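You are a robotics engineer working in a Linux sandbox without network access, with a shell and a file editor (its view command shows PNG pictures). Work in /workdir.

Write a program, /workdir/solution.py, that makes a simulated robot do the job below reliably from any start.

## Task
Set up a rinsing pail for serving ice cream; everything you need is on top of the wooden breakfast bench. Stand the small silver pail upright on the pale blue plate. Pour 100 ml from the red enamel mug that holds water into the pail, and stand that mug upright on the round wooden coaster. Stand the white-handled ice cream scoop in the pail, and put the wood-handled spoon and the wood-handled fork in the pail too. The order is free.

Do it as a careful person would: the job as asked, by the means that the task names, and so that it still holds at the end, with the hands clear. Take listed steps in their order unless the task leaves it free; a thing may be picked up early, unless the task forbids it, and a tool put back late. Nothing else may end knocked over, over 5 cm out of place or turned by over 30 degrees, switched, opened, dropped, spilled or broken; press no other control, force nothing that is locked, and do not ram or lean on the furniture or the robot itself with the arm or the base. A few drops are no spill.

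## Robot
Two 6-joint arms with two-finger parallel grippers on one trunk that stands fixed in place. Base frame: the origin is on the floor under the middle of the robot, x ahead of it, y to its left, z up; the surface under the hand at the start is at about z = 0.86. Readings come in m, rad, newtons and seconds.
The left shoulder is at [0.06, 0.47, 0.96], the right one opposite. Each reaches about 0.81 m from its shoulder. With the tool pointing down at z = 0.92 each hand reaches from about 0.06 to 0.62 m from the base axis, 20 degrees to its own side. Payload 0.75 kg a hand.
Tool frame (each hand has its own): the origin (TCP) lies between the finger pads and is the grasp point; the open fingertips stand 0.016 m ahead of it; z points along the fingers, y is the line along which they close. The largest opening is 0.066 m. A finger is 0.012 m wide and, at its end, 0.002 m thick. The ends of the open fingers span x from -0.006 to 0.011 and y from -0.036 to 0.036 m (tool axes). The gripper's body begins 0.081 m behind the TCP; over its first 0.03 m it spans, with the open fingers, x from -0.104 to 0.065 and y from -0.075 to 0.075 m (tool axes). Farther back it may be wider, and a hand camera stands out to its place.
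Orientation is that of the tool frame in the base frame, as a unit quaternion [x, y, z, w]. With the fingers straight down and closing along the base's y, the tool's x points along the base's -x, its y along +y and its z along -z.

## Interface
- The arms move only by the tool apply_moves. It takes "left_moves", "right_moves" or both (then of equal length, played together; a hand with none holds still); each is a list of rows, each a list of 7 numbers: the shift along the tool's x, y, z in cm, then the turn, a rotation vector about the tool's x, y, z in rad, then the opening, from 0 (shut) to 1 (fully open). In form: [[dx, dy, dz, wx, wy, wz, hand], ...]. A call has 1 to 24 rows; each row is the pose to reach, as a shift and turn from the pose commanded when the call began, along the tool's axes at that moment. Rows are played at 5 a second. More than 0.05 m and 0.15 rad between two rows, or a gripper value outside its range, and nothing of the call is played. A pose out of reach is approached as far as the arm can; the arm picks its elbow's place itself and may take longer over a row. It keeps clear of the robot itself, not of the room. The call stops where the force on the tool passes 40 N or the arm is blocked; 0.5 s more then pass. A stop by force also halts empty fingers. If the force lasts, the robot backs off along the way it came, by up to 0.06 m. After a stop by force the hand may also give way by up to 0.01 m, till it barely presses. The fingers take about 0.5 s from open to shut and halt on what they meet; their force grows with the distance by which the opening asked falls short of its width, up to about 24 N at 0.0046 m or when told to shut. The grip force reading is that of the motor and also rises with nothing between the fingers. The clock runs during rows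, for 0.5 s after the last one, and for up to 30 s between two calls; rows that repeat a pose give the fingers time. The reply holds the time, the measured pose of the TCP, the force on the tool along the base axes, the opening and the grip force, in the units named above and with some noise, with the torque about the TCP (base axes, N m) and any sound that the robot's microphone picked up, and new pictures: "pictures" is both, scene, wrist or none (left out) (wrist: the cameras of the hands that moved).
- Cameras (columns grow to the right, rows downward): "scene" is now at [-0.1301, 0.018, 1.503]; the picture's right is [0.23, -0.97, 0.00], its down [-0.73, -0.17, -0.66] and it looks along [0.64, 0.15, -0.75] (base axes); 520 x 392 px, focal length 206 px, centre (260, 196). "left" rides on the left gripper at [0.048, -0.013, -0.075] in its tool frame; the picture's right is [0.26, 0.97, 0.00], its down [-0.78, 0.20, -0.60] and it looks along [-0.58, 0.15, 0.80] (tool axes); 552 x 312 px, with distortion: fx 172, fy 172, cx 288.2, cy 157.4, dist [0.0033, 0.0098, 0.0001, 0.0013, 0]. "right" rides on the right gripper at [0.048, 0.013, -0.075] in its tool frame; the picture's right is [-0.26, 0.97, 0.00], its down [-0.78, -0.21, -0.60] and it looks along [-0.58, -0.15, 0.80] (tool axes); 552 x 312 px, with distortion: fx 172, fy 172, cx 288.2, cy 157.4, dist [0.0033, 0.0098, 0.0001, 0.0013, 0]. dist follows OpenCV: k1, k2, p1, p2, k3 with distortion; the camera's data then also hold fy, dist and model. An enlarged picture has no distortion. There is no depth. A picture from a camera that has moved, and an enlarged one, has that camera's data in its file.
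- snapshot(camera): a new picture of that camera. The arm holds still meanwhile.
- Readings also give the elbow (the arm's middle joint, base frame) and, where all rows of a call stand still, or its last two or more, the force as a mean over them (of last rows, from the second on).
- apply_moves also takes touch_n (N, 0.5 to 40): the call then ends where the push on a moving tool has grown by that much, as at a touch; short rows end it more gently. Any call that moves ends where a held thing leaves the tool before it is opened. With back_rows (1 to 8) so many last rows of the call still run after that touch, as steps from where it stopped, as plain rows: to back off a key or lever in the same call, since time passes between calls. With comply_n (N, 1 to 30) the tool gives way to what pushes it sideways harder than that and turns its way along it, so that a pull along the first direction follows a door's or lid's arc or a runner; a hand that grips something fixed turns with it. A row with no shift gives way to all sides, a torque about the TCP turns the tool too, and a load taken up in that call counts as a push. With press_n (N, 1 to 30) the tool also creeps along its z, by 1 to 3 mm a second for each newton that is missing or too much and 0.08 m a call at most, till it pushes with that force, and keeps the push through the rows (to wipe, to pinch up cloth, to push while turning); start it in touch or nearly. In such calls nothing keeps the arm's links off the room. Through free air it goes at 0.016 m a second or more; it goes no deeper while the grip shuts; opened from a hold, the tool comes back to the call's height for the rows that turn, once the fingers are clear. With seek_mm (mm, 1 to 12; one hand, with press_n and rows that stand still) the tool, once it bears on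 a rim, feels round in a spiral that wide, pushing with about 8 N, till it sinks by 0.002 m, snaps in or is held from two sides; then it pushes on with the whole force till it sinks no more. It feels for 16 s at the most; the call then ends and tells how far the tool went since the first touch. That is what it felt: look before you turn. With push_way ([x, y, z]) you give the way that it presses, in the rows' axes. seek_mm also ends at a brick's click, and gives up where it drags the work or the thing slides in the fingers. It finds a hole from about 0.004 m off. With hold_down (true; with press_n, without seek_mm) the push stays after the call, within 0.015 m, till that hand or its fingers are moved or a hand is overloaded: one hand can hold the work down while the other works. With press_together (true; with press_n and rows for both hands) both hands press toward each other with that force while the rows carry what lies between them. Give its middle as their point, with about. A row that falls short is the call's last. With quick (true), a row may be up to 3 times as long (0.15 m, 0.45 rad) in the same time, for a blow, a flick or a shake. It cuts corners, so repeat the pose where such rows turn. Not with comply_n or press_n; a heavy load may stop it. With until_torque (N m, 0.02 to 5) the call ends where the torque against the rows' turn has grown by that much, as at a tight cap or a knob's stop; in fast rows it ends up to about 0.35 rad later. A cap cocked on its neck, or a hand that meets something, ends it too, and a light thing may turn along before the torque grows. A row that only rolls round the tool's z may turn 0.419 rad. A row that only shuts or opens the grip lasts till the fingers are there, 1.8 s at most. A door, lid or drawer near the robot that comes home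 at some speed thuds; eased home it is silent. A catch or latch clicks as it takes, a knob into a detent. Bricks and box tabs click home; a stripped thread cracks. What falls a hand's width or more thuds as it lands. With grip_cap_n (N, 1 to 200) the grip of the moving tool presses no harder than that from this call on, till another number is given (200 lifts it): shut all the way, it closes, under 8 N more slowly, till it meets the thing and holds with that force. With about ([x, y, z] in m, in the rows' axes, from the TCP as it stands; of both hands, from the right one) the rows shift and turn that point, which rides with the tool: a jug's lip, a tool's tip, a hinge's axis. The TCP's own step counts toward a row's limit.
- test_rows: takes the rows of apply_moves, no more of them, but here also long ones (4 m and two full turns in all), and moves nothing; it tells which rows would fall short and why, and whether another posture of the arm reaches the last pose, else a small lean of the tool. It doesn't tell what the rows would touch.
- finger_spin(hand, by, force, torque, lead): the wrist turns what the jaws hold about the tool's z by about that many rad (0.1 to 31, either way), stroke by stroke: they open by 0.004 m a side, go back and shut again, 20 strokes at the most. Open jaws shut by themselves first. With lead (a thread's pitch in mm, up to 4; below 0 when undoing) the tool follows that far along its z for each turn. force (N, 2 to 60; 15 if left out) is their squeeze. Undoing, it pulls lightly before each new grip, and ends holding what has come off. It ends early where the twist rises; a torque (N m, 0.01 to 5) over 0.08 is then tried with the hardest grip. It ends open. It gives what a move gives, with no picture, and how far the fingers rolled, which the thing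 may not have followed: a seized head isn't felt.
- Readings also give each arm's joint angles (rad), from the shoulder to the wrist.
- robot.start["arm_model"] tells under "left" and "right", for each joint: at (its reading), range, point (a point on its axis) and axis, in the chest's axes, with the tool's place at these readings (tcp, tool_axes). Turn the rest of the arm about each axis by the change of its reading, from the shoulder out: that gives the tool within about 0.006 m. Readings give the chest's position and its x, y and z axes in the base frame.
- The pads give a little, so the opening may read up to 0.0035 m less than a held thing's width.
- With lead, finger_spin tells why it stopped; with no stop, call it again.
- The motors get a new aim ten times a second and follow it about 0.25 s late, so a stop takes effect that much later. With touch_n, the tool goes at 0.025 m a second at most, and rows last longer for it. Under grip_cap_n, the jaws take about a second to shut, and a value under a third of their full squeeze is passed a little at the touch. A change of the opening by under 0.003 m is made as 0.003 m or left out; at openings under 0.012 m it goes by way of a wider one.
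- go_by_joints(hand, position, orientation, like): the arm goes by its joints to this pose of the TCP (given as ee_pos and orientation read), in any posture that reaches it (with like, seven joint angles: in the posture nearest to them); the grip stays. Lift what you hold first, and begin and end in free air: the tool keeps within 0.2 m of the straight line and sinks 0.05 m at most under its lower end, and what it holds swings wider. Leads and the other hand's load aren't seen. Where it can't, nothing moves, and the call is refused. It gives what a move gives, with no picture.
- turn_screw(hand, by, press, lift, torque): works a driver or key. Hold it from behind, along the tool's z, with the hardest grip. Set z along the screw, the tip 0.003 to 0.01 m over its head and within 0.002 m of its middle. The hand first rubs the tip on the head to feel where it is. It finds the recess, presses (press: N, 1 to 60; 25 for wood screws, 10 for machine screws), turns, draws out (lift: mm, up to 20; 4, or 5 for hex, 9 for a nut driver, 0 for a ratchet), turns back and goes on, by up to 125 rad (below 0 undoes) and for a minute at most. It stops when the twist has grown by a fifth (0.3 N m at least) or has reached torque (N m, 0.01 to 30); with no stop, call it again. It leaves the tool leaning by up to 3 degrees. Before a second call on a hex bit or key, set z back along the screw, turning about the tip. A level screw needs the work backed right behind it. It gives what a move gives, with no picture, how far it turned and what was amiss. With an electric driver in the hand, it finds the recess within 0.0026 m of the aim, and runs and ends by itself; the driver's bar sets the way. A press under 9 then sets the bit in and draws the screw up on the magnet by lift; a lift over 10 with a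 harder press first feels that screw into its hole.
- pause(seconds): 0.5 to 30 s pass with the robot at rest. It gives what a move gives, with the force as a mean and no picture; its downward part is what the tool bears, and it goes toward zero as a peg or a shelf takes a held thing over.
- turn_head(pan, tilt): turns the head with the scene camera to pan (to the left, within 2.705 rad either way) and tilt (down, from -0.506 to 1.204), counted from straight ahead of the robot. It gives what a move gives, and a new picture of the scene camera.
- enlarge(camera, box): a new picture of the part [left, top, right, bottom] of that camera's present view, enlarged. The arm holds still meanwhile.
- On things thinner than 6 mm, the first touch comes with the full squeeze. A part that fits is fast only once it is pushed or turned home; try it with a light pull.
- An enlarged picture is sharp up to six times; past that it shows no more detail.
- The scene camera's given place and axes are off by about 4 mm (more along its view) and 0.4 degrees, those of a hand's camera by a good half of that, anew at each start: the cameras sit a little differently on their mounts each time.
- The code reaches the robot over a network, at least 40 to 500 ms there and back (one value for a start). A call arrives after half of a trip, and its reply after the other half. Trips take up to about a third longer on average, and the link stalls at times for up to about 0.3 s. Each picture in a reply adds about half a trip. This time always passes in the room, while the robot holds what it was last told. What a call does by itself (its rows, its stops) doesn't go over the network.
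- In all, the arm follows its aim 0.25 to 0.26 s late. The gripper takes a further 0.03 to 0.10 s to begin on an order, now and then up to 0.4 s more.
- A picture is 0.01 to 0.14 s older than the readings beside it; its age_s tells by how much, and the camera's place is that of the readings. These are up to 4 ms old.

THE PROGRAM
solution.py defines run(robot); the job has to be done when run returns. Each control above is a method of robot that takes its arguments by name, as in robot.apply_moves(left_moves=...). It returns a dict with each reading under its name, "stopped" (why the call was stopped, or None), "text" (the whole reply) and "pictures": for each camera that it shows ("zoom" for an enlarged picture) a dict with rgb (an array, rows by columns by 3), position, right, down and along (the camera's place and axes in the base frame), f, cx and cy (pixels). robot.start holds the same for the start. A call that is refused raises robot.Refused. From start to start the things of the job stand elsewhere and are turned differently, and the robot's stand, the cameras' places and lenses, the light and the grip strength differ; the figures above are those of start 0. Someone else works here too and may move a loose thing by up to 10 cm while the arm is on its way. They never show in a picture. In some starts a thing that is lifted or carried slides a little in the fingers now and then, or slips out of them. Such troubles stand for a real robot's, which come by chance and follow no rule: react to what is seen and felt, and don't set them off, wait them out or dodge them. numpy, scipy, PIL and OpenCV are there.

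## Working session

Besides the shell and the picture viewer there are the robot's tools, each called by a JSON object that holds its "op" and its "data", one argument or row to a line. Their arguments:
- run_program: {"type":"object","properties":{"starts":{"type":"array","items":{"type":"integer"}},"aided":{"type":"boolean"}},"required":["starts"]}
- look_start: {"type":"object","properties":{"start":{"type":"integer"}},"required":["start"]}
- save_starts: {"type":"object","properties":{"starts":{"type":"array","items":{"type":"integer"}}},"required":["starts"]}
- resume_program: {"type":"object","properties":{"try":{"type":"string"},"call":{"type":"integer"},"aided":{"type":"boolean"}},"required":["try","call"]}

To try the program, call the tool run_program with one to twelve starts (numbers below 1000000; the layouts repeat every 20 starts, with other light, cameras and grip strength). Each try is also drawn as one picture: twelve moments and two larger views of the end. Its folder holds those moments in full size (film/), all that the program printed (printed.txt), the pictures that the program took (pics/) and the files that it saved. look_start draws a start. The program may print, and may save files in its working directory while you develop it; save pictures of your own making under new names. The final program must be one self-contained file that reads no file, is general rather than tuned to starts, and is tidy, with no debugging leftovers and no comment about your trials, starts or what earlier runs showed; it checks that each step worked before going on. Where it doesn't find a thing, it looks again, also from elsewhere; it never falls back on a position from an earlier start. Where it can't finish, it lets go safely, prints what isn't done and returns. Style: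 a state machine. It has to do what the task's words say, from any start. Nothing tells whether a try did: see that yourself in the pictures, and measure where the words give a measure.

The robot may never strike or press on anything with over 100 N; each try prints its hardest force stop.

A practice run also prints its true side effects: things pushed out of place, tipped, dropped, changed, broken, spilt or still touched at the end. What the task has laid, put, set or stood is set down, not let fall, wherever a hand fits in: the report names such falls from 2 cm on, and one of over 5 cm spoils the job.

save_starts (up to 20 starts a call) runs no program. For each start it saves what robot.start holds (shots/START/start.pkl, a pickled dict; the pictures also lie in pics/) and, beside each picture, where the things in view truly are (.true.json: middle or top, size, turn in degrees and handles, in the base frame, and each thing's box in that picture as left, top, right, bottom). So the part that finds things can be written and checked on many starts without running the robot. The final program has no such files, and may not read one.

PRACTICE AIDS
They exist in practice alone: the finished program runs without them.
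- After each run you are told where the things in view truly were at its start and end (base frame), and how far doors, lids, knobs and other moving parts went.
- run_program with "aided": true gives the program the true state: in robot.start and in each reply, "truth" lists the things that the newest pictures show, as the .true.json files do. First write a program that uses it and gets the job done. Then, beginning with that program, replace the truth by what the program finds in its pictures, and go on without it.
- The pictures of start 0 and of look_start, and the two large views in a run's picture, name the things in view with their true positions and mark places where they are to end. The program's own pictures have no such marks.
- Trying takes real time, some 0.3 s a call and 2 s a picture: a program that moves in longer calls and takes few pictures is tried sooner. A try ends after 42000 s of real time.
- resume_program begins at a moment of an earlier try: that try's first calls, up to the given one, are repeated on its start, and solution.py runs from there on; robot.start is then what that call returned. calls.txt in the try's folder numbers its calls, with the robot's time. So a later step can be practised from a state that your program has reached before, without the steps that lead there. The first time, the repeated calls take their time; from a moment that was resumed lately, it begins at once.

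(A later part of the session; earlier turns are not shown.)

```bash
cd /workdir && cat src/e_find.py src/f_things.py
```

```text
# ---------------------------------------------------------------- matching shapes to pictures

def ramp(value, zero, one):
    return np.clip((value - zero) / (one - zero), 0, 1).astype(np.float32)


class Colours:
    """How much each pixel of a picture looks like each material, judged against the bench's wood."""

    def __init__(self, rgb):
        red, green, blue = np.moveaxis(blur(rgb, 0.6) + 4, -1, 0)
        wood = (red > 70) & (red > 1.25 * blue) & (green > 1.1 * blue) & (green > 0.6 * red) & (red < 2.8 * blue)
        if wood.sum() < 200:
            wood = red > 0
        coolness = np.log(blue / red)
        coolness = 1 - coolness / min(-0.3, np.median(coolness[wood]))
        hue = np.log(green / blue) / np.maximum(np.log(red / blue), 0.1)
        tinge = hue - np.median(hue[wood])
        self.shade = np.log(blur(rgb, 0.6) + 15)
        self.light = light = green / np.median(green[wood])
        self.grey = ramp(coolness, 0.35, 0.7) * ramp(light, 0.06, 0.1)
        self.pale = self.grey * ramp(light, 0.35, 0.7)
        self.red = ramp(green / red, 0.58, 0.45) * ramp((green - blue) / red, 0.3, 0.2)
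        self.brown = ramp(light, 1.2, 0.8) * ramp(coolness, 0.8, 0.5) * ramp(hue, 0.2, 0.3) * ramp(tinge, 0.0, -0.07)
        self.wood = ramp(np.abs(coolness + 0.2), 0.95, 0.8) * ramp(light, 0.15, 0.25) * ramp(np.abs(tinge), 0.25, 0.15)


def ring_candidates(view, z, radius, area, count=10, step=0.002):
    """Middles of the level circles at height z along which the picture's edges run best."""
    grid = Grid(area[0] - radius, area[1] + radius, area[2] - radius, area[3] + radius, step)
    rgb, valid = grid.plan(view, z)
    shade = np.log(blur(rgb, 0.6) + 15)
    slope = cv2.Sobel(shade, -1, 0, 1) / 8 + 1j * cv2.Sobel(shade, -1, 1, 0) / 8
    edges = valid * (slope ** 2).sum(-1) / ((np.abs(slope) ** 2).sum(-1) + 0.1 ** 2)
    n = int(radius / step) + 4
    offset = np.arange(-n, n + 1)[:, None] + 1j * np.arange(-n, n + 1) + 1e-9
    band = np.exp(-0.5 * (np.abs(offset) - radius / step) ** 2)
    kernel = band / band.sum() * (offset / np.abs(offset)) ** 2
    score = sum(cv2.filter2D(part(edges).astype(np.float32), -1, part(kernel), borderType=cv2.BORDER_CONSTANT)
                for part in (np.real, np.imag))
    rows, columns = np.nonzero(score == cv2.dilate(score, disc(6)))
    best = np.argsort(-score[rows, columns])[:count]
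    return grid.place(rows[best], columns[best], z)


def search(score, guesses, steps):
    """Narrows in on the parameters with the best score(parameters, slack). Gives that score and them."""
    random = np.random.default_rng(0)
    for width in (3, 2.5, 2, 1.5, 1, 0.7, 0.5, 0.3, 0.2, 0):
        scores = score(guesses, 0.0014 + 0.0005 * width)
        order = np.argsort(-scores)[:12]
        best = guesses[order]
        guesses = np.r_[best, np.resize(best, (240, len(steps))) + width * random.normal(0, steps, (240, len(steps)))]
    return scores[order[0]], best[0]


def edge(view, points, across):
    """How clearly, from 0 to 1, the colour differs on the two sides of points."""
    step = view.at(view.colours.shade, points + across) - view.at(view.colours.shade, points - across)
    step = np.linalg.norm(step - 0.6 * step.mean(-1, keepdims=True), axis=-1)
    return step / np.hypot(step, 0.15)


def outward(view, curves):
    """The directions in which curves that run anticlockwise are crossed in the picture."""
    return unit(np.cross(curves - view.pose.p, np.gradient(curves, axis=1)))


def seen_mean(seen, values):
    """The mean of values over the points that are seen; it counts for less where these are few."""
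    return (values * seen).sum(1) / np.maximum(seen.sum(1), 0.5 * seen.shape[1])


def around(point, reach):
    return point[0] - reach, point[0] + reach, point[1] - reach, point[1] + reach


# ---------------------------------------------------------------- the things of the job

class Thing:
    """Something to be found; cloud holds points on it, in its own frame.

    score(view, poses, slack) tells how well poses match a picture, and enough is the least score that counts.
    A thing to be taken has grips(), its thickness between the fingers (wall) and their gap beforehand (opening).
    """

    name, enough, pose = "", 0.0, None
    hollow = inside = fallen = False

    @property
    def points(self):
        return self.pose.map(self.cloud)

    def any_grips(self):
        """Its grips, and those that serve only to shift it."""
        return self.grips()

    def hiding(self, view):
        """The view without what this hides. A flat thing counts as nearer than it is, so that it hides its like."""
        share = 1.0 if self.hollow else 0.7
        return view.behind(view.pose.p + share * (self.points - view.pose.p), share * 0.004)

    def refine(self, view, pose):
        """The best match near a pose on the bench: its score and pose."""
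        steps = np.array([0.001, 0.001, 0, 0, 0, 0.012])

        def score(guesses, slack):
            return self.score(view, nudge(pose, guesses * steps), slack) - 2e-4 * (guesses ** 2).sum(1)

        best, guess = search(score, np.zeros((1, 6)), steps > 0)
        return best, nudge(pose, guess * steps)


class Round(Thing):
    """Its pose has the origin in the middle of its foot."""

    radius = foot_radius = height = 0.0

    def __init__(self):
        levels = np.linspace(0, self.height, int(self.height / 0.006) + 2)
        self.cloud = np.concatenate([ring(self.radius_at(z), int(1000 * self.radius), z) for z in levels])

    @property
    def middle(self):
        return self.pose.map(UP * self.height / 2)

    @property
    def top(self):
        return self.pose.map(UP * self.height)

    def radius_at(self, z):
        return self.foot_radius + (self.radius - self.foot_radius) * z / self.height

    def rim(self, view, poses):
        rim = poses.map(ring(self.radius, 60, self.height))
        return rim, outward(view, rim)

    def outline(self, view, poses):
        """Points down one side of the wall as it is seen, round the foot, and up the other side."""
        eye, run = poses.inverse().map([view.pose.p]), np.linspace(-1.85, 1.85, 36)
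        spread = np.arccos(np.minimum(self.radius_at(eye[..., 2]) / apart(eye, 0), 0.9))
        z = self.height * np.maximum(np.abs(run) - 1, 0)[:, None]
        outline = poses.map(self.radius_at(z) * heading(bearing(eye) + spread * np.clip(run, -1, 1)) + z * UP)
        return outline, outward(view, outline)

    def match(self, view, area, ground):
        """The best match of the thing standing in an area at the height ground(point): its score and pose."""
        tops = ring_candidates(view, BENCH_Z + self.height + 0.005 * self.hollow, self.radius, area)
        if self.hollow:
            tops = view.at_height(view.project(tops), ground(tops)[:, None] + self.height)
        poses = Pose(tops - self.height * UP)
        likely = np.argsort(-self.score(view, poses, 0.003))[:3]
        return max((self.refine(view, poses[i]) for i in likely), key=first)

    def rim_grips(self, sides, pitches, depth, radius):
        """Tool poses, in the thing's frame, that pinch its wall from above on these sides."""
        side, pitch, flip = combinations(sides, pitches, (0, math.pi)).T
        slope = (self.radius - self.foot_radius) / self.height
        rim = Pose(R=rot_z(side)) @ Pose([radius, 0, self.height], rot_y(math.pi + slope) @ rot_z(flip + math.pi / 2))
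        return rim @ Pose(0.4 * depth * UP, rot_y(pitch)) @ Pose(np.outer(0.6 * depth / np.cos(pitch) - FINGERTIP, UP))


class Plate(Round):
    name, radius, foot_radius, height, enough = "plate", 0.1, 0.1, 0.013, 0.6

    def score(self, view, poses, slack):
        rim, out = self.rim(view, poses)
        inside, outside = (view.at(view.colours.grey, rim + side * out) for side in (-0.005, 0.01))
        return seen_mean(view.sees(rim), edge(view, rim, slack * out) * inside * (1 - 0.7 * outside))


class Coaster(Round):
    name, radius, foot_radius, height, enough = "coaster", 0.042, 0.046, 0.009, 0.28

    def score(self, view, poses, slack):
        """A pale wooden face within dark bark."""
        light, (rim, out) = view.colours.light, self.rim(view, poses)
        bark, beside = view.at(light, rim + slack * out), view.at(light, rim + 0.009 * out - 0.004 * UP)
        fit = ramp(bark / view.at(light, rim - slack * out), 0.9, 0.35) * ramp(bark / beside, 1.0, 0.7)
        return seen_mean(view.sees(rim), fit * view.at(view.colours.wood, rim - 0.004 * out))


class Pail(Round):
    name, radius, foot_radius, height, enough = "pail", 0.0675, 0.054, 0.1, 0.5
    hollow, floor, opening, wall = True, 0.004, 0.036, 0.0035

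    def score(self, view, poses, slack):
        """The rim round a grey inside, and from the side also the outline."""
        rim, outline = (seen_mean(view.sees(curve), edge(view, curve, slack * out))
                        for curve, out in (self.rim(view, poses), self.outline(view, poses)))
        inside = poses.map(ring(0.8 * self.radius, 30, self.height))
        grey = seen_mean(view.sees(inside), view.at(view.colours.grey, inside))
        share = 0.3 * (apart(view.pose.p, poses.p[0]) > 3 * self.radius)
        return rim ** (1 - share) * outline ** share * ramp(grey, 0, 0.6)

    def grips(self):
        return self.rim_grips(all_round(16), np.linspace(-0.75, 0.75, 7), 0.028, 0.0635)


class Mug(Round):
    """Its x axis points to the handle."""

    name, radius, foot_radius, height, enough = "mug", 0.036, 0.036, 0.075, 0.5
    hollow, bore, floor, opening, wall = True, 0.034, 0.005, 0.03, 0.0035
    EXTRA_TILT = 0.052  # water clings to the lip, and the wrist trails its aim
    HANDLE = np.array([[0.036 + 0.034 * math.sin(a), 0, 0.04 + 0.021 * math.cos(a)] for a in np.linspace(0.2, 2.9, 16)])

    def __init__(self):
        super().__init__()
        self.body, self.cloud = self.cloud, np.r_[self.cloud, self.HANDLE + (0.005, 0, 0)]

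    def score(self, view, poses, slack):
        """The metal bead along the rim, and red enamel below it."""
        red, (bead, out) = view.colours.red, self.rim(view, poses)
        sides = [(bead + 0.0019 * side * out, (slack - 0.0006) * side * out) for side in (-1, 1)]
        fit = sum(edge(view, at, step) * (1 - view.at(red, at - step)) for at, step in sides) / 2
        wall = poses.map(ring(self.bore, 30, self.height - 0.013))
        return seen_mean(view.sees(bead), fit) * ramp(seen_mean(view.sees(wall), view.at(red, wall)), 0.1, 0.45)

    def match(self, view, area, ground):
        score, pose = super().match(view, area, ground)
        turned = pose @ Pose(R=rot_z(all_round(72)))
        handles, body = turned.map(self.HANDLE), pose.map(self.body)
        beside = view.behind((body + view.pose.p) / 2, 0.002).sees(handles)
        return score, turned[((view.at(view.colours.red, handles) - 0.5) * beside).sum(1).argmax()]

    def volume(self, depth):
        return 1e6 * math.pi * self.bore ** 2 * depth

    def water(self, view, pose):
        """The millilitres in the mug, from the water line on its far wall, or None if that is not seen."""
        levels = np.arange(0.006, self.height - 0.009, 0.0002)
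        eye = pose.inverse().map(view.pose.p)
        foot = self.bore * heading(bearing(-eye) + np.linspace(-0.9, 0.9, 41))
        lines = foot + np.multiply.outer(levels[:, None] - foot @ pose.R[2] / pose.R[2, 2], UP)
        at_rim = lines + (eye - lines) * (self.height - lines[..., 2:]) / (eye[2] - lines[..., 2:])
        shown = (view.sees(pose.map(lines)) & (apart(at_rim, 0) < self.bore - 0.003))[:-8]
        redness = view.at(view.colours.shade, pose.map(lines)) @ (1.0, -0.5, -0.5)
        step = (np.clip(redness[8:] - redness[:-8], -0.6, 0.6) * shown).sum(1) / (shown.sum(1) + 4)
        if step.max() < 0.1:
            return None
        near = np.clip(step - 0.6 * step.max(), 0, None) * (np.abs(np.arange(len(step)) - step.argmax()) < 10)
        return self.volume(np.average(levels[4:-4], weights=near) - self.floor)

    def tilt_keeping(self, millilitres):
        """The tilt at which just that much stays in the mug."""
        tilts, across = np.linspace(0.05, 1.55, 200), np.linspace(-1, 1, 201)
        depth = np.maximum(self.height - self.floor - np.outer(np.tan(tilts), self.bore * (1 + across)), 0)
        kept = self.volume(np.average(depth, axis=1, weights=np.sqrt(1 - across ** 2)))
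        return np.interp(-millilitres, -kept, tilts) + self.EXTRA_TILT

    def grips(self):
        return self.rim_grips(np.radians([-90, -60, 60, 90]), [0], 0.022, 0.0343)


class Utensil(Thing):
    """A long thing. Its pose has the origin at the handle's end and x toward the working end."""

    def __init__(self, name, sections, parts, wooden, holds, enough):
        self.name, self.wooden, self.holds, self.enough = name, wooden, holds, enough
        self.sections = np.array(sections) / 1000
        self.length, self.height = self.sections[-1, 0], 2 * self.section(0.07)[1]
        self.wall = 2 * self.section(holds[0])[0]
        self.opening = self.wall + 0.024
        self.along = np.arange(0.003, self.length - 0.002, 0.004)
        self.wide, self.thick = self.section(self.along)
        self.spine = np.outer(self.along, [1, 0, 0])
        self.part = np.searchsorted(parts, self.along)
        self.ends = np.outer([0, self.length] + [parts[0]] * wooden, [1, 0, 0])
        self.cloud = np.concatenate([np.c_[self.along, y * self.wide, z * self.thick] for y, z, _ in ring(1, 8)])

    @property
    def middle(self):
        return self.pose.map([self.length / 2, 0, 0])

    @property
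    def inside(self):
        """Whether it leans in the pail."""
        return self.pose is not None and self.pose.R[2, 0] < -0.3

    def section(self, along):
        """Half the width and half the thickness, that far from the handle's end."""
        return [np.interp(along, self.sections[:, 0], column / 2) for column in self.sections[:, 1:].T]

    def score(self, view, poses, slack, margin=1.2):
        """Outline and colour of handle, neck and working end; the worst of these parts counts most."""
        c, (x, y, z) = view.colours, poses.R.transpose(2, 0, 1)[:, :, None]
        spine, ends = poses.map(self.spine), poses.map(self.ends)
        across = unit(np.cross(x, spine - view.pose.p))
        half = across * np.hypot(self.wide * (across * y).sum(-1), self.thick * (across * z).sum(-1))[..., None]

        def colour(points):
            return np.where(self.wooden & (self.part == 0), view.at(c.brown, points), view.at(c.pale, points))

        left, right = (edge(view, spine + side * half, slack * across)
                       * (0.4 + 0.6 * colour(spine + side * (half - slack * across))) for side in (-1, 1))
        fit = np.sqrt(left * right) * (0.3 + 0.7 * np.maximum(colour(spine - 0.3 * half), colour(spine + 0.3 * half)))
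        seen = view.sees(spine - margin * half) & view.sees(spine + margin * half)
        mean, weights = seen_mean(seen, fit), seen * (self.part == np.arange(3)[:, None, None])
        worst = (((fit * weights).sum(2) + mean) / (weights.sum(2) + 1)).min(0)
        ending = np.where(view.sees(ends), edge(view, ends, slack * x), 0.6).mean(1)
        return (0.6 * mean + 0.4 * worst) * (0.8 + 0.2 * ending)

    def in_sight(self, view, poses):
        """For handle, neck and working end, from 0 to 1, whether enough of it is in sight to judge by."""
        seen = view.sees(poses.map(self.spine))
        return ramp(np.array([seen[:, self.part == part].mean(1) for part in range(3)]), 0.1, 0.55)

    def resting(self, level, ground):
        """Level poses at height 0, raised onto the ground and tipped so that the thing's middle lies lowest."""
        slopes, middle = np.linspace(-0.15, 0.15, 11), np.array([self.length / 2, 0, 0])
        heights = (ground(level.map(self.spine))[..., None, :] + np.outer(slopes, self.along - middle[0])).max(-1)
        lift = np.multiply.outer(heights.min(-1) + self.height / 2, UP)
        return level @ Pose(middle + lift, rot_y(slopes[heights.argmin(-1)])) @ Pose(-middle)

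    def match(self, view, area, ground):
        """The best match of the thing lying in an area, with all its parts in sight: its score and pose."""
        c, grid, z = view.colours, Grid(*area, 0.003), BENCH_Z + self.height / 2
        pale = view.at(c.pale, grid.points(z))
        ridge = (blur(pale, 1) - blur(pale, 6)) * (pale > 0.5) * view.sees(grid.points(z))
        necks = grid.place(*np.nonzero(ridge >= min(0.2, ridge.max())), z)[::2]
        neck = self.along[self.part == 1].mean()
        rough = sum(view.at(c.brown if self.wooden and not part else c.pale, necks[:, None] + ring(along - neck, 120))
                    for along, part in zip(self.along[2::4], self.part[2::4]))
        i, j = np.unravel_index(np.argsort(-rough, axis=None)[:3000], rough.shape)

        def lying(guess):
            return self.resting(Pose(guess * LEVEL, rot_z(guess[..., 2])) @ Pose([-neck, 0, 0]), ground)

        def score(guesses, slack):
            poses = lying(guesses)
            return self.score(view, poses, slack) * self.in_sight(view, poses).min(0)

        best, guess = search(score, np.c_[necks[i, :2], all_round(120)[j]], (0.001, 0.001, 0.012))
        return best, lying(guess)

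    def handle_grips(self, holds, leans):
        """Tool poses, in the thing's frame, that pinch the handle with the fingertips just over the bench."""
        hold, lean, pitch, flip = combinations(holds, leans, np.linspace(-0.75, 0.75, 7), (0, math.pi)).T
        tips = np.c_[hold, 0 * hold, -0.4 * self.height + 0.006 * np.abs(np.sin(pitch)) + 0.01 * np.abs(lean)]
        return Pose(tips, rot_x(lean) @ rot_y(math.pi + pitch) @ rot_z(flip)).backed(FINGERTIP)

    def grips(self):
        return self.handle_grips(self.holds, [0])

    def any_grips(self):
        return self.handle_grips((self.holds[0], 0.07), (-0.25, 0, 0.25))

    def leaning(self, pail, side, skew, out, up, air, roll=0.0):
        """Poses in the pail: the handle over a side of the rim, the tip that far out and skew rad from opposite.

        up raises the tip off the floor, and air the handle off the rim.
        """
        tips = np.multiply.outer(pail.floor + up, UP) - np.expand_dims(out, -1) * heading(side + skew)
        over = np.multiply.outer(pail.height + 0.7 * self.height + air, UP)
        down = unit(tips - pail.radius * heading(side) - over)
        turn = rot_z(bearing(down)) @ rot_y(-np.arcsin(down[..., 2])) @ rot_x(roll)
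        return Pose(pail.pose.p + tips, turn) @ Pose([-self.length, 0, 0])

    def match_inside(self, view, pail):
        """The best match of the thing in the pail, leaning about the way it last did: its score and pose."""
        lean = bearing(-self.pose.R[:, 0])

        def score(guesses, slack):
            poses = self.leaning(pail, *guesses.T)
            broadside = np.linalg.norm(np.cross(poses.R[..., 0], unit(pail.top - view.pose.p)), axis=-1)
            doubt = (guesses - (lean, 0, 0.047, 0, 0)) ** 2 @ (0.05, 0.01, 400, 100, 10)
            clear = ramp(broadside, 0, 0.6) * self.in_sight(view, poses)[0]
            return self.score(view, poses, slack, margin=0) * clear - doubt

        sides, skews = lean + np.linspace(-1.2, 1.2, 49), np.linspace(-1.4, 1.4, 15)
        guesses = combinations(sides, skews, [0.047], (0, 0.02), (0, 0.04))
        best, guess = search(score, guesses, (0.015, 0.04, 0.001, 0.002, 0.003))
        return best, self.leaning(pail, *guess)


def make_utensils():
    """Their shapes, as sections in mm: distance from the handle's end, width and thickness."""
    handle = [(0, 14, 8), (79, 14, 8), (81, 9, 2)]
    scoop = [(0, 12, 12), (7, 21, 21), (30, 24, 24), (70, 25, 25), (115, 14, 14), (143, 15, 15),
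             (148, 32, 20), (157, 44, 28), (166, 48, 30), (175, 44, 28), (184, 32, 20), (190, 8, 6)]
    bowl = [(128, 9, 2), (132, 24, 4), (139, 36, 6), (148, 41, 8), (158, 36, 6), (165, 24, 4), (169, 6, 2)]
    tines = [(129, 9, 2), (131, 23, 2), (190, 23, 2)]
    return [Utensil("scoop", scoop, (0.08, 0.142), wooden=False, holds=(0.035, 0.05), enough=0.38),
            Utensil("fork", handle + tines, (0.08, 0.13), wooden=True, holds=(0.022, 0.04), enough=0.44),
            Utensil("spoon", handle + bowl, (0.08, 0.128), wooden=True, holds=(0.018, 0.03), enough=0.44)]
```

```bash
cd /workdir && cat src/h_job.py
```

```text
# ---------------------------------------------------------------- the job

class World:
    """Where the things were last seen."""

    AREA = (0.12, 0.64, -0.6, 0.8)

    def __init__(self):
        self.mats = self.plate, self.coaster = [Plate(), Coaster()]
        self.vessels = self.pail, self.mug = [Pail(), Mug()]
        self.utensils = make_utensils()
        self.things = self.mats + self.vessels + self.utensils
        self.front, self.back = np.inf, 0.0

    @property
    def lane(self):
        """The x of the middle of the bench's free strip."""
        return self.back - 0.13

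    def ground(self, points):
        """The height of what bears a thing at these points."""
        mats = [mat.height * (apart(points, mat.top) < mat.radius) for mat in self.mats if mat.pose]
        return sum(mats, np.full(points.shape[:-1], BENCH_Z))

    def space(self, *left_out):
        return Space([thing for thing in self.things if thing.pose and thing not in left_out], self.back)

    def without_others(self, thing, view):
        """The view without what other things hide. In the pail they shift, so only those sought earlier count."""
        later = self.things[self.things.index(thing):]
        for other in [self.plate] + self.vessels + self.utensils:
            if other.pose and other is not thing and not (thing.inside and other.inside and other in later):
                view = other.hiding(view)
        return view

    def locate(self, thing, view, area=AREA):
        """Looks for a thing in a picture and notes where it is. False if it is not there."""
        view = self.without_others(thing, view)
        found, enough = False, thing.enough
        if thing.inside:
            score, pose = thing.match_inside(view, self.pail)
            enough = max(1.2 * enough, score + 0.1)
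            if score > 0.72 * thing.enough:
                thing.pose, found = pose, True
                view = thing.hiding(view)
        elif thing in self.mats and thing.pose:
            found = any(vessel.pose and apart(vessel.top, thing.top) < thing.radius for vessel in self.vessels)
        if thing.pose:
            area = (area[0], min(area[1], self.back + 0.02), *area[2:])
        score, pose = thing.match(view, area, self.ground)
        if score >= enough and not (found and apart(pose.p, thing.pose.p) < 0.009):
            if not thing.pose:
                self.note_extent(pose.map(thing.cloud)[:, 0])
            thing.pose, found = pose, True
        return found

    def note_extent(self, x):
        """Where the job's things were laid out, the bench is free; the other things stand behind them."""
        self.front, self.back = min(self.front, x.mean()), max(self.back, x.max() + 0.015)

    def done(self, thing, goal):
        if thing.hollow and thing.pose and goal.pose:
            return apart(thing.top, goal.top) < 0.3 * goal.radius
        return thing.inside


class Job:
    """The state machine: each state is a method that returns the next one."""

    MOST_ATTEMPTS, MOST_SETBACKS = 7, 30

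    def __init__(self, robot):
        self.robot = robot
        self.arms = Arm(robot, "left"), Arm(robot, "right")
        self.eyes, self.world = Eyes(robot, self.arms), World()
        world = self.world
        self.steps = [(world.pail, world.plate), (world.mug, world.coaster)] + [(u, world.pail) for u in world.utensils]
        self.errand, self.missing = None, list(world.things)
        self.attempts, self.setbacks = collections.Counter(), 0
        self.filling = self.content = self.surplus = None  # ml in the mug: before pouring, now, and to stay in it
        self.tilted = self.poured = self.check_is_due = False
        self.spilt = 0.0

    def run(self):
        state = self.prepare
        while state:
            try:
                state = state()
            except (Setback, self.robot.Refused) as trouble:
                print("Setback in %s: %s" % (state.__name__, trouble))
                state = self.recover

    # States

    def prepare(self):
        """Calibrates cameras and arms."""
        for arm in self.arms:
            arm.jump(arm.PARK)
        self.eyes.turn_head(*self.eyes.HEAD)
        self.eyes.bench = self.eyes.survey()
        for arm in self.arms:
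            usable = 0
            for posture in self.eyes.POSTURES:
                arm.swing(posture)
                usable += self.eyes.calibrate(arm)
            arm.jump(arm.PARK)
            if not usable:
                raise Setback("the %s camera could not be calibrated" % arm.side)
        return self.inspect

    def inspect(self):
        """Finds all things anew, which also shows whether the last step has worked."""
        self.errand, self.missing = None, sorted(self.world.things, key=lambda thing: thing.inside)
        for _ in range(2):
            if self.missing:
                self.eyes.bench = view = self.eyes.survey()
                self.missing = [thing for thing in self.missing if not self.world.locate(thing, view)]
        return self.search if self.missing else self.choose

    def search(self):
        """Looks for missing things through the hands' cameras."""
        world = self.world
        spots = [thing.middle for thing in self.missing if thing.pose]
        for spot in spots + [np.array([0.36, y, BENCH_Z]) for y in (0.5, 0.2, -0.05, -0.3)]:
            if any(self.attempts[thing] < self.MOST_ATTEMPTS for thing in self.missing):
                view = self.look_down(spot, slant=0.0, focal=300)
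                sought = [thing for thing in world.things if thing.inside or thing in self.missing]
                found = [thing for thing in sought if world.locate(thing, view, around(spot, 0.2))]
                self.missing = [thing for thing in self.missing if thing not in found]
        self.attempts.update(3 * self.missing)
        return self.choose

    def choose(self):
        """Plans the first open step that can be done."""
        world = self.world
        if self.check_is_due and world.done(world.mug, world.coaster):
            return self.check_pour
        for thing, goal in self.open_steps():
            if thing in self.missing or goal in self.missing or self.attempts[thing] >= self.MOST_ATTEMPTS:
                continue
            whim = 0.25 * self.attempts[thing]
            errand = (Errand if thing.hollow else Insertion)(thing, goal, world, self.arms).plan(whim)
            if errand.cost > 4.6:
                errand = min(errand, Relay(errand).plan(whim), key=lambda each: each.cost)
            if np.isfinite(errand.cost):
                self.errand = errand
                self.attempts[thing] += 1
                return self.measure if thing is world.mug and not (self.tilted or thing.fallen) else self.approach
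        return self.finish

    def measure(self):
        """Reads the water level in the standing mug, through a hand's camera if the head's does not show it."""
        mug = self.world.mug
        view = self.eyes.close_up(mug.top, 2400)
        self.content = mug.water(view, mug.refine(view, mug.pose)[1]) or self.gauge()
        if self.content is None:
            raise Setback("the water level cannot be seen")
        if self.filling and self.filling - self.content > GAUGE_ERROR_ML:
            self.spilt += self.filling - self.content
        self.filling, self.surplus = self.content, self.content - WANTED_ML
        return self.approach

    def check_pour(self):
        """Reads what is left in the mug; if that is too much, it has to be tilted again, and a little farther."""
        self.check_is_due = False
        self.content = self.gauge()
        if self.content and self.content > max(self.filling - WANTED_ML, 0) + GAUGE_ERROR_ML:
            self.poured, self.surplus = False, self.surplus - GAUGE_ERROR_ML / 3
        return self.choose

    def approach(self):
        """Brings the open hand over the thing and then round it, looking each time whether it is still there."""
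        errand = self.errand
        arm, thing = errand.arm, errand.thing
        arm.opening = thing.opening / arm.MAX_GAP
        self.travel(arm, errand.hover(errand.grasp))
        self.eyes.calibrate(arm)
        self.confirm(arm, thing)
        near = errand.hover(errand.grasp).toward(errand.grasp, 0.4 if thing.height > 0.015 else 0.65)
        arm.line(near, speed=0.06)
        arm.settle(near)
        self.confirm(arm, thing)
        if thing.height > 0.015:
            arm.line(errand.grasp, speed=0.04)
        else:
            arm.line(errand.grasp.shifted(0.006 * UP), speed=0.04)
            arm.land(errand.grasp, 0.013)
        if not thing.hollow:
            self.confirm(arm, thing)
        return self.take

    def take(self):
        """Shuts the fingers and lifts the thing."""
        errand = self.errand
        arm, thing, grasp = errand.arm, errand.thing, errand.grasp
        arm.grip(thing.wall + 0.009)
        arm.grip(0, 3)
        if not 0.55 * thing.wall < arm.gap < thing.wall + 0.007:
            raise Setback("the fingers have missed the %s" % thing.name)
        squeeze = grasp.R[:, 1] * (grasp.R[:, 1] @ (arm.pose.p - grasp.p))
        errand.hold = arm.pose.inverse() @ thing.pose.shifted(squeeze)
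        errand.held, arm.loaded, arm.least_gap = True, thing.hollow, min(0.7 * thing.wall, 0.92 * arm.gap)
        arm.line(arm.pose.shifted(0.025 * UP), speed=0.05)
        if not thing.hollow:
            arm.line(arm.pose.shifted(0.03 * UP), speed=0.07)
        return self.pour if self.pour_is_due() else self.carry

    def pour(self):
        """Tilts the mug over the pail until only the surplus stays in it."""
        mug, pour = self.world.mug, Pour(self.errand, self.world.pail)
        self.bear(pour.tool(0.0, pour.side))
        if self.has_moved(self.world.pail):
            return self.pour
        self.tilted = True
        pour.run(mug.tilt_keeping(self.content) - 0.12, mug.tilt_keeping(self.surplus))
        self.content, self.poured, self.check_is_due = None, True, True
        return self.carry

    def carry(self):
        """Takes the thing to its goal and lowers it there."""
        errand = self.errand
        release = errand.release()
        self.bear(release.shifted(errand.entry(release @ errand.hold)))
        if self.has_moved(errand.goal):
            return self.carry
        if isinstance(errand, Insertion):
            self.insert(release)
        else:
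            self.set_down(release)
        return self.let_go

    def put_back(self):
        """Returns the thing to where it was taken from."""
        self.bear(self.errand.grasp.shifted(0.03 * UP))
        self.set_down(self.errand.grasp)
        return self.let_go

    def let_go(self):
        """Opens the hand and takes the arm out of the way."""
        errand = self.errand
        arm, thing = errand.arm, errand.thing
        errand.held, arm.loaded, arm.least_gap = False, False, -1.0
        if not arm.opening:
            arm.grip(thing.wall + 0.009)
        arm.grip(thing.opening)
        ways_out = [arm.pose.backed(0.05), arm.pose.shifted(0.04 * UP), arm.pose]
        arm.line(max(ways_out, key=lambda pose: min(0, arm.chain.room(arm.chain.inverse(pose)))), speed=0.06)
        self.park(arm)
        return self.inspect

    def recover(self):
        """Decides how to go on after a setback."""
        errand = self.errand
        self.setbacks += 1 if errand else 5
        if self.setbacks > self.MOST_SETBACKS and all(arm.opening for arm in self.arms):
            return self.finish
        if errand is None:
            return self.choose if self.world.back else self.prepare
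        errand.setbacks += 1
        arm = errand.arm
        if not errand.held or arm.gap < arm.EMPTY_GAP or errand.setbacks > 6:
            errand.thing.fallen |= errand.held
            return self.let_go
        if arm.gap < arm.least_gap:
            arm.least_gap = arm.EMPTY_GAP
            errand.hold = errand.hold.shifted(0.022 * errand.thing.hollow * UP)
            if errand.thing is not self.world.pail:
                return self.put_back
        elif errand.setbacks < 2 and self.pour_is_due():
            return self.pour
        return self.carry if errand.setbacks < 4 else self.put_back

    def finish(self):
        """Tells what is not done."""
        undone = ["the %s is not %s the %s" % (thing.name, "on" if thing.hollow else "in", goal.name)
                  for thing, goal in self.steps if not self.world.done(thing, goal)]
        undone += ["the %s cannot be seen" % thing.name for thing in self.missing]
        if not self.poured:
            undone.append("the water is not poured in full")
        elif self.content is None:
            undone.append("the poured amount is not checked")
        elif abs(self.filling - self.content - WANTED_ML) > TOLERANCE_ML:
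            undone.append("about %.0f ml have left the mug, not %.0f" % (self.filling - self.content, WANTED_ML))
        if self.spilt:
            undone.append("about %.0f ml were spilt" % self.spilt)
        if undone:
            print("Not done: %s." % "; ".join(undone))
        else:
            print("The rinsing pail is set up, with about %.0f ml of water." % (self.filling - self.content))

    # Checks and motions that the states share

    def open_steps(self):
        return [(thing, goal) for thing, goal in self.steps
                if not self.world.done(thing, goal) or thing is self.world.mug and not self.poured]

    def pour_is_due(self):
        """A mug that has fallen may have lost water and may lean: it first goes to the coaster, to be read there."""
        mug = self.world.mug
        return self.errand.thing is mug and not (self.poured or mug.fallen or self.world.pail in self.missing)

    def confirm(self, arm, thing):
        """Makes sure through the hand's camera that a thing is where it was; less strictly with each attempt."""
        score, pose = thing.refine(arm.blocking(self.eyes.hand_view(arm)), thing.pose)
        shift = (self.errand.grasp.inverse() @ pose @ self.errand.hold.inverse()).p
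        leeway = 0.8 + 0.2 * self.attempts[thing]
        if score * leeway < (0.6 if thing.hollow else 0.22) or np.linalg.norm(shift / (0.018, 0.011, 0.018)) > leeway:
            raise Setback("the %s has been moved" % thing.name)

    def has_moved(self, goal):
        """Looks past the arm and its load whether the goal has clearly left its place, and notes the new one."""
        load = copy.copy(self.errand.thing)
        load.pose = self.errand.arm.pose @ self.errand.hold
        view = self.world.without_others(goal, load.hiding(self.eyes.unblocked(self.eyes.close_up(goal.middle, 800))))
        in_place = goal.score(view, goal.pose[None], 0.003)[0]
        score, pose = goal.match(view, around(goal.top, 0.12), self.world.ground)
        moved = apart(pose.p, goal.pose.p) > 0.009 and score > 1.4 * max(goal.enough, in_place)
        if moved:
            goal.pose = pose
        return moved

    def gauge(self):
        """The millilitres in the standing mug as a hand's camera sees them, or None."""
        mug = self.world.mug
        view = self.look_down(mug.top, slant=0.7, focal=700)
        score, pose = mug.match(view, around(mug.top, 0.03), self.world.ground)
        return mug.water(view, pose) if score > mug.enough else None

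    def look_down(self, spot, slant, focal):
        """Fetches a picture of a spot with the nearer hand's camera, looking about slant rad off the vertical."""
        arm = min(self.arms, key=lambda each: apart(each.chain.shoulder, spot))
        tools, slants = self.eyes.lookouts(arm, spot)
        costs = strain(arm, tools) + self.world.space().cost(tools.map(hand_cloud(arm.MAX_GAP)))
        if not np.isfinite(costs.min()):
            raise Setback("there is no place to look from")
        arm.opening = 1.0
        self.travel(arm, tools[np.argmin(costs + 8 * np.abs(slants - slant))])
        view = self.eyes.unblocked(self.eyes.hand_view(arm, spot, focal))
        self.park(arm)
        return view

    def travel(self, arm, target, load=None, hold=Pose()):
        end = arm.solve(target)
        arm.swing(end, best_arch(arm, end, self.world, load, hold))

    def park(self, arm):
        self.travel(arm, arm.chain.forward(arm.PARK + (0.1, 0, 0, 0, 0, 0)))
        arm.jump(arm.PARK)

    def bear(self, target):
        """Brings the loaded tool to a pose; a vessel stays upright and goes just over what is in its way."""
        errand = self.errand
        arm, thing, hold = errand.arm, errand.thing, errand.hold
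        if thing.hollow:
            space, start, end = self.world.space(thing), arm.pose @ hold, target @ hold
            for z in max(start.p[2], end.p[2]) + np.arange(0, 0.16, 0.005):
                lifted, arrived = (pose.shifted((z - pose.p[2]) * UP) for pose in (start, end))
                way = lifted.toward(arrived, np.linspace(0, 1, 20))
                if space.clearance(way.map(thing.cloud)).min() > errand.RISE - 0.002:
                    break
            arm.line(lifted @ hold.inverse(), hold, speed=0.07)
            arm.line(arrived @ hold.inverse(), hold, speed=0.08, turn=0.4)
            arm.line(target, speed=0.06)
        else:
            self.travel(arm, target, thing, hold)
        arm.settle(target)

    def set_down(self, release):
        arm, thing = self.errand.arm, self.errand.thing
        arm.line(release.shifted(0.015 * UP), speed=0.04)
        arm.land(release, 0.03)
        thing.pose, thing.fallen = release @ self.errand.hold, False

    def insert(self, release):
        arm, thing = self.errand.arm, self.errand.thing
        above = arm.pose
        try:
            arm.line(release, speed=0.045)
            if arm.pose.p[2] > release.p[2] + 0.009 + 0.005 * self.errand.setbacks:
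                raise Setback("the %s has met something in the pail" % thing.name)
        except Setback:
            if arm.gap > arm.least_gap:
                arm.line(above, speed=0.06)
            else:
                thing.pose = release @ self.errand.hold
            raise
        thing.pose = release @ self.errand.hold
```

```bash
cd /workdir && cat src/b_view.py dev/S.py dev/end.py dev/ev1.py dev/mk.sh dev/sub.py; ls; ls runs 2>/dev/null | tail -20
```

```text
# ---------------------------------------------------------------- pictures

class View:
    """One picture with its camera model, and for each pixel how far nothing known blocks the sight."""

    FAR = 9.0

    def __init__(self, picture):
        self.rgb = np.ascontiguousarray(picture["rgb"], np.uint8)
        u, _, vt = np.linalg.svd(np.array([picture["right"], picture["down"], picture["along"]], float).T)
        self.pose = self.given = Pose(picture["position"], u @ vt)
        self.f = float(picture["f"])
        self.centre = np.array([picture["cx"], picture["cy"]], float) - 0.5
        self.size = np.array(self.rgb.shape[1::-1])
        self.sight = np.full(self.rgb.shape[:2], self.FAR, np.float32)
        if picture.get("dist") is not None:
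            K = np.array([[self.f, 0, self.centre[0]], [0, self.f, self.centre[1]], [0, 0, 1]])
            self.rgb, sight = (cv2.undistort(image, K, np.array(picture["dist"])) for image in (self.rgb, self.sight))
            self.sight = cv2.erode(sight, disc(3))

    def colours(self):
        return Colours(self.rgb)

    def project(self, points):
        c = (np.asarray(points) - self.pose.p) @ self.pose.R
        return self.centre + self.f * c[..., :2] / np.maximum(c[..., 2:], 1e-4)

    def rays(self, pixels):
        xy = (np.asarray(pixels, float) - self.centre) / self.f
        return np.concatenate([xy, np.ones(xy.shape[:-1] + (1,))], -1) @ self.pose.R.T

    def at_height(self, pixels, z):
        d = self.rays(pixels)
        return self.pose.p + d * (z - self.pose.p[2]) / d[..., 2:]

    def sample(self, image, pixels, mode=cv2.INTER_LINEAR):
        uv = np.clip(pixels, -1e4, 1e4).astype(np.float32).reshape(len(pixels), -1, 2)
        values = cv2.remap(image, uv, None, mode, borderMode=cv2.BORDER_REPLICATE)
        return values.reshape(pixels.shape[:-1] + image.shape[2:])

    def at(self, image, points):
        """The values of an image of this view at points in space."""
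        return self.sample(image, self.project(points))

    def sees(self, points):
        pixels = self.project(points)
        free = self.sample(self.sight, pixels, cv2.INTER_NEAREST) > (points - self.pose.p) @ self.pose.R[:, 2]
        return free & np.all((pixels >= 1) & (pixels <= self.size - 2), -1)

    def behind(self, cloud, radius):
        """The same view, with the sight blocked by balls of that radius."""
        view = copy.copy(self)
        view.colours, blocked = self.colours, np.full_like(self.sight, self.FAR)
        depths, pixels = (cloud - self.pose.p) @ self.pose.R[:, 2], np.rint(self.project(cloud)).astype(int)
        for i in np.argsort(-depths)[:np.sum(depths > 0.025)]:
            cv2.circle(blocked, pixels[i].tolist(), round(self.f * radius / depths[i]), depths[i], -1)
        view.sight = np.minimum(self.sight, blocked)
        return view


def stitch(views):
    """Joins enlarged pictures taken from one camera pose; the middle of each counts most."""
    whole = copy.copy(views[0])
    corners = np.concatenate([whole.f / view.f * ([(0, 0), view.size] - view.centre) for view in views])
    whole.centre, whole.size = -corners.min(0), np.ptp(corners, axis=0).astype(int)
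    offsets = np.stack(np.meshgrid(*map(np.arange, whole.size)), -1) - whole.centre
    total, weights = 0.0, 1e-6
    for view in views:
        pixels = view.centre + offsets * view.f / whole.f
        weight = np.maximum(np.minimum(pixels, view.size - 1 - pixels).min(-1, keepdims=True), 0)
        total, weights = total + weight * view.sample(view.rgb, pixels), weights + weight
    whole.rgb = np.rint(total / weights).astype(np.uint8)
    whole.sight = np.float32(whole.FAR) * (weights[..., 0] > 2)
    return whole


class Grid:
    """A level raster over the bench; rows run along x and columns along y."""

    def __init__(self, x0, x1, y0, y1, step):
        self.origin, self.step = np.array([x0, y0]), step
        self.shape = (int(round((x1 - x0) / step)), int(round((y1 - y0) / step)))

    def place(self, row, column, z):
        row, column = np.broadcast_arrays(row, column)
        return np.stack([self.origin[0] + row * self.step, self.origin[1] + column * self.step,
                         np.full(row.shape, z)], -1)

    def points(self, z):
        return self.place(np.arange(self.shape[0])[:, None], np.arange(self.shape[1])[None], z)

    def plan(self, view, z):
        """The picture as seen from straight above at height z, and where it is valid."""
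        return view.at(view.rgb, self.points(z)), view.sees(self.points(z))


def blur(image, sigma):
    return cv2.GaussianBlur(image.astype(np.float32), (0, 0), sigma)


def disc(radius):
    return cv2.getStructuringElement(cv2.MORPH_ELLIPSE, (2 * radius + 1,) * 2)
import sys; sys.path.insert(0,'/workdir/dev')
from L import *
import time
for _f in sorted(glob.glob('/workdir/src/*.py')): exec(compile(open(_f).read(),_f,'exec'))
NAMES={'pail':'ice pail','plate':'dessert plate','mug':'enamel camping mug','coaster':'birch coaster','scoop':'ice cream scoop','spoon':'wood-handled spoon','fork':'wood-handled fork'}
class Run:
    def __init__(s,d):
        s.d=d=rundir(d); s.log,s.notes=load(d); s.name=os.path.basename(d)
        e=[n[2] for n in s.notes if n[1]=='errors']; s.err=e[-1] if e else np.zeros(42)
        s.nt=4
        if len(s.err)==30: s.err=np.r_[s.err[:18],[0]*6,s.err[18:],[0]*6]; s.nt=5
        lay=int(d.split('start')[1].split('_')[0])%20
        T={o['name']:o for o in json.load(open('/workdir/shots/%d/pics/000_scene.true.json'%lay))['things']}
        s.T={k:T[v] for k,v in NAMES.items()}
    def idx(s,tag): return [n[0] for n in s.notes if n[1]==tag]
    def reading(s,i,side):
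        while side+'_ee_pos' not in s.log[i][2]: i-=1
        return np.delete(np.array(s.log[i][2][side+'_joint angles']),2)
    def tcp(s,i,side):
        return Chain(side,s.err[Eyes.PART[side]][12:]).forward(s.reading(i,side)+s.err[Eyes.PART[side]][:6])
    def view(s,i):
        v=View(pic(s.d,s.log,i)); cam=s.log[i][1].get('camera','scene')
        if cam=='scene': v.pose=nudge(v.given,s.err[:6])
        else:
            own=s.err[Eyes.PART[cam]]; q=s.reading(i,cam); ch=Chain(cam)
            v.pose=nudge(s.tcp(i,cam)@ch.forward(q).inverse()@v.given,own[6:12])
        return v
    def survey(s,k=0):
        if s.idx('mosaic'): return stitch([s.view(j) for j in s.idx('mosaic')])
        i=s.idx('survey')[k]; return stitch([s.view(j) for j in range(i-s.nt+1,i+1)])
    def truth(s,i):
        T={o['name']:o for o in s.log[i][2].get('truth',[])}; return {k:T[v] for k,v in NAMES.items() if v in T}
def runs(*pat): return [Run(d) for p in pat for d in sorted(glob.glob('/workdir/runs/%s*'%p))]
def circ(c,r,n=48):
    a=np.linspace(0,2*np.pi,n,endpoint=False); return np.asarray(c)+r*np.c_[np.cos(a),np.sin(a),0*a]
def dots(img,pix,col=(0,255,0),k=1):
    for u,v in (np.asarray(pix).reshape(-1,2)+0.5)*k-0.5:
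        if 0<=u<img.shape[1]-1 and 0<=v<img.shape[0]-1: cv2.circle(img,(int(round(u*8)),int(round(v*8))),7,col,-1,cv2.LINE_AA,3)
    return img
class Replay:
    class Refused(Exception): pass
    class Over(BaseException): pass
    def __init__(s,r): s.run=r; s.i=0; s.start=s.reply(0)
    def reply(s,i):
        d=dict(s.run.log[i][2])
        if 'refused' in d: raise s.Refused(d['refused'])
        d['pictures']={c:pic(s.run.d,s.run.log,i,c) for c in d['pictures']}; return d
    def note(s,*a): pass
    def __getattr__(s,n):
        def g(**k):
            s.i+=1
            if s.i>=len(s.run.log) or s.run.log[s.i][0]!=n: raise s.Over('call %d: %s'%(s.i,n))
            return s.reply(s.i)
        return g
def wrap(a): return (a+math.pi)%(2*math.pi)-math.pi
def _states(s,name=None): return [(n[0],n[2],n[3]) for n in s.notes if n[1]=='state' and name in(None,n[2])]
def _state_at(s,i): return [x for x in s.states() if x[0]<i][-1]
def _pics(s): return [i for i,e in enumerate(s.log) if e[2]['pictures'] and i>0]
Run.states=_states; Run.state_at=_state_at; Run.pics=_pics
def labelled(r,i):
    im=r.view(i).rgb.copy(); st=r.state_at(i); cv2.putText(im,'%d %s %s'%(i,st[1],st[2]['thing']),(25,20),0,0.55,(0,255,0),1,cv2.LINE_AA); return im
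def _surveys(s):
    I=[i for i in s.pics() if s.log[i][0]=='enlarge' and abs(s.log[i][2]['pictures']['zoom']['f']-760)<8]
    return [I[k:k+4] for k in range(0,len(I),4)]
def _sv(s,k): return stitch([s.view(j) for j in s.surveys()[k]])
Run.surveys=_surveys; Run.sv=_sv
def crop(v,p,h=90,k=2):
    u,w=v.project(p).astype(int); im=cv2.copyMakeBorder(v.rgb,h,h,h,h,0)[max(w,0):max(w,0)+2*h,max(u,0):max(u,0)+2*h]
    return cv2.resize(im,None,fx=k,fy=k,interpolation=cv2.INTER_CUBIC)
def _truth_at(s,i):
    T=dict(s.T)
    for j in range(i+1): T.update(s.truth(j))
    return T
Run.truth_at=_truth_at
def true_pose(thing,t):
    c=np.array(t['centre'],float)
    if isinstance(thing,Utensil):
        if t.get('handles'):
            d=unit(c-np.array(t['handles'][0]))
        else: d=heading(np.radians(t['yaw']+90))
        return Pose(c,rot_z(bearing(d))@rot_y(-np.arcsin(d[2])))@Pose([-thing.length/2,0,0])
    R=rot_z(np.radians(t['yaw']))
    if thing.name=='mug': c=c-0.0195*R[:,0]
    return Pose([c[0],c[1],t['foot_top_z'][0]],R)
def all_things(): return [Plate(),Coaster(),Pail(),Mug()]+make_utensils()
def _arm(s,i,side):
    while side+'_ee_pos' not in s.log[i][2]: i-=1
    a=Arm.__new__(Arm); a.side=side; e=s.err[Eyes.PART[side]]; a.offsets=e[:6]; a.chain=Chain(side,e[12:]); a.nominal=Chain(side); a.read(s.log[i][2]); return a
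def _mview(s,i):
    v=s.view(i)
    for side in('left','right'): v=s.arm(i,side).blocking(v)
    return v
Run.arm=_arm; Run.mview=_mview
def _kind(s,i):
    p=list(s.log[i][2]['pictures'].values())[0]; return s.log[i][1].get('camera'),int(round(p['f'],-1))
Run.kind=_kind
def shade(v):
    im=v.rgb.copy(); m=v.sight<8; im[m]=im[m]*0.6+np.array([0,0,100]); return im
def draw(im,v,t,p,col=(0,255,0)):
    if isinstance(t,Utensil):
        sp=p.map(t.spine); ac=unit(np.cross(p.R[:,0],sp-v.pose.p)); half=ac*np.hypot(t.wide*(ac@p.R[:,1]),t.thick*(ac@p.R[:,2]))[:,None]; pts=np.r_[sp+half,sp-half]
    else: pts=t.rim(v,p[None])[0][0]
    s=v.sees(pts); dots(im,v.project(pts[s]),col); dots(im,v.project(pts[~s]),(255,0,255)); return im
def text(im,t): cv2.putText(im,t,(8,18),0,0.55,(255,255,0),1,cv2.LINE_AA); return im
# usage: end.py RUNS : last sharp scene pictures of mug and pail (needs no log)
exec(open('/workdir/dev/S.py').read())
def load_pic(f):
    d=json.load(open(f[:-4]+'.json')); d['rgb']=cv2.imread(f)[:,:,::-1].copy(); return d
if __name__=='__main__':
  ims=[]
  for d in [d for p in sys.argv[1:] for d in sorted(glob.glob('/workdir/runs/%s*'%p))]:
    F=[f for f in sorted(glob.glob(d+'/pics/*zoom.png')) if abs(json.load(open(f[:-4]+'.json'))['f']-760)<8][-4:]
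    v=stitch([View(load_pic(f)) for f in F]); lay=int(d.split('start')[1])%20
    T={o['name']:np.array(o['centre']) for o in json.load(open('/workdir/shots/%d/pics/000_scene.true.json'%lay))['things']}
    im=np.hstack([crop(v,T['birch coaster']+.03*UP,125,1.5)[:,80:-80],crop(v,T['dessert plate']+.07*UP,125,1.5)[:,15:-15]]); ims.append(text(np.ascontiguousarray(im),os.path.basename(d)))
  sheet(ims,3)
# surveys: true and false scores of each thing, masked by the other things
exec(open('/workdir/dev/S.py').read())
AREA=(0.12,0.64,-0.6,0.8)
out=collections.defaultdict(list)
for r in runs(*sys.argv[1:]):
    shift=np.zeros(3)
    for k,I in enumerate(r.surveys()):
        if k==0: continue
        v=r.sv(k); T=r.truth_at(I[-1]); things=all_things()
        for t in things: t.pose=true_pose(t,T[t.name]).shifted(shift)
        def ground(p): return max([BENCH_Z]+[m.top[2] for m in things[:2] if apart(p,m.top)<m.radius])
        line=[]
        for t in things:
            if T[t.name]["tilt"]>8 or t.name not in os.environ.get("ONLY",t.name)+"plate": continue
            t0=time.time()
            others=[o for o in things if o is not t and o.hollow]
            w=v.behind(np.concatenate([o.points for o in others]),0.004)
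            g=ground if t.hollow else (lambda p:BENCH_Z)
            s,p=t.match(w,AREA,g); dt=time.time()-t0
            mid=t.middle; tp=t.pose; t.pose=p; e=(t.middle-mid)*1000; t.pose=tp
            if k==1 and t.name=='plate':
                shift=e*LEVEL/1000; e*=0
                for o in things: o.pose=o.pose.shifted(shift)
            f,fp=t.match(w.behind((t.points+v.pose.p)/2,0.006),AREA,g)
            out[t.name].append((s,f,np.hypot(*e[:2])))
            line.append('%s %.2f/%.2f %d,%d'%(t.name[:5],s,f,round(e[0]),round(e[1]))+(' %d°'%np.degrees(wrap(bearing(p.R[:,0])-bearing(tp.R[:,0]))) if t.name=='mug' else ''))
        print(r.name[4:],k,' | '.join(line),flush=True)
for n,a in out.items():
    a=np.array(a); print(n,'true min %.2f med %.2f false max %.2f err max %.1f'%(a[:,0].min(),np.median(a[:,0]),a[:,1].max(),a[:,2].max()))
#!/bin/bash
# usage: mk.sh files...  -> solution.py
cd /workdir; cat "$@" > solution.py; python3 -m py_compile solution.py
def sub(f,a,b):
    s=open(f).read(); assert s.count(a)==1,(f,a,s.count(a)); open(f,'w').write(s.replace(a,b))
__pycache__
dev
exp
pics
runs
shots
solution.py
src
src_run028
src_run031
src_run034
src_run039
src_run042
src_run045
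start0
042_start2037
042_start2038
042_start2039
043_start2032
044_start2021
044_start2026
044_start2029
044_start2032
044_start2034
044_start2039
045_start2040
045_start2041
045_start2042
045_start2043
045_start2044
045_start2045
045_start2046
045_start2047
045_start2048
045_start2049
```

```bash
cd /workdir && export OMP_NUM_THREADS=1 OPENBLAS_NUM_THREADS=1 && python3 dev/end.py 045
```

```text
(no output)
```

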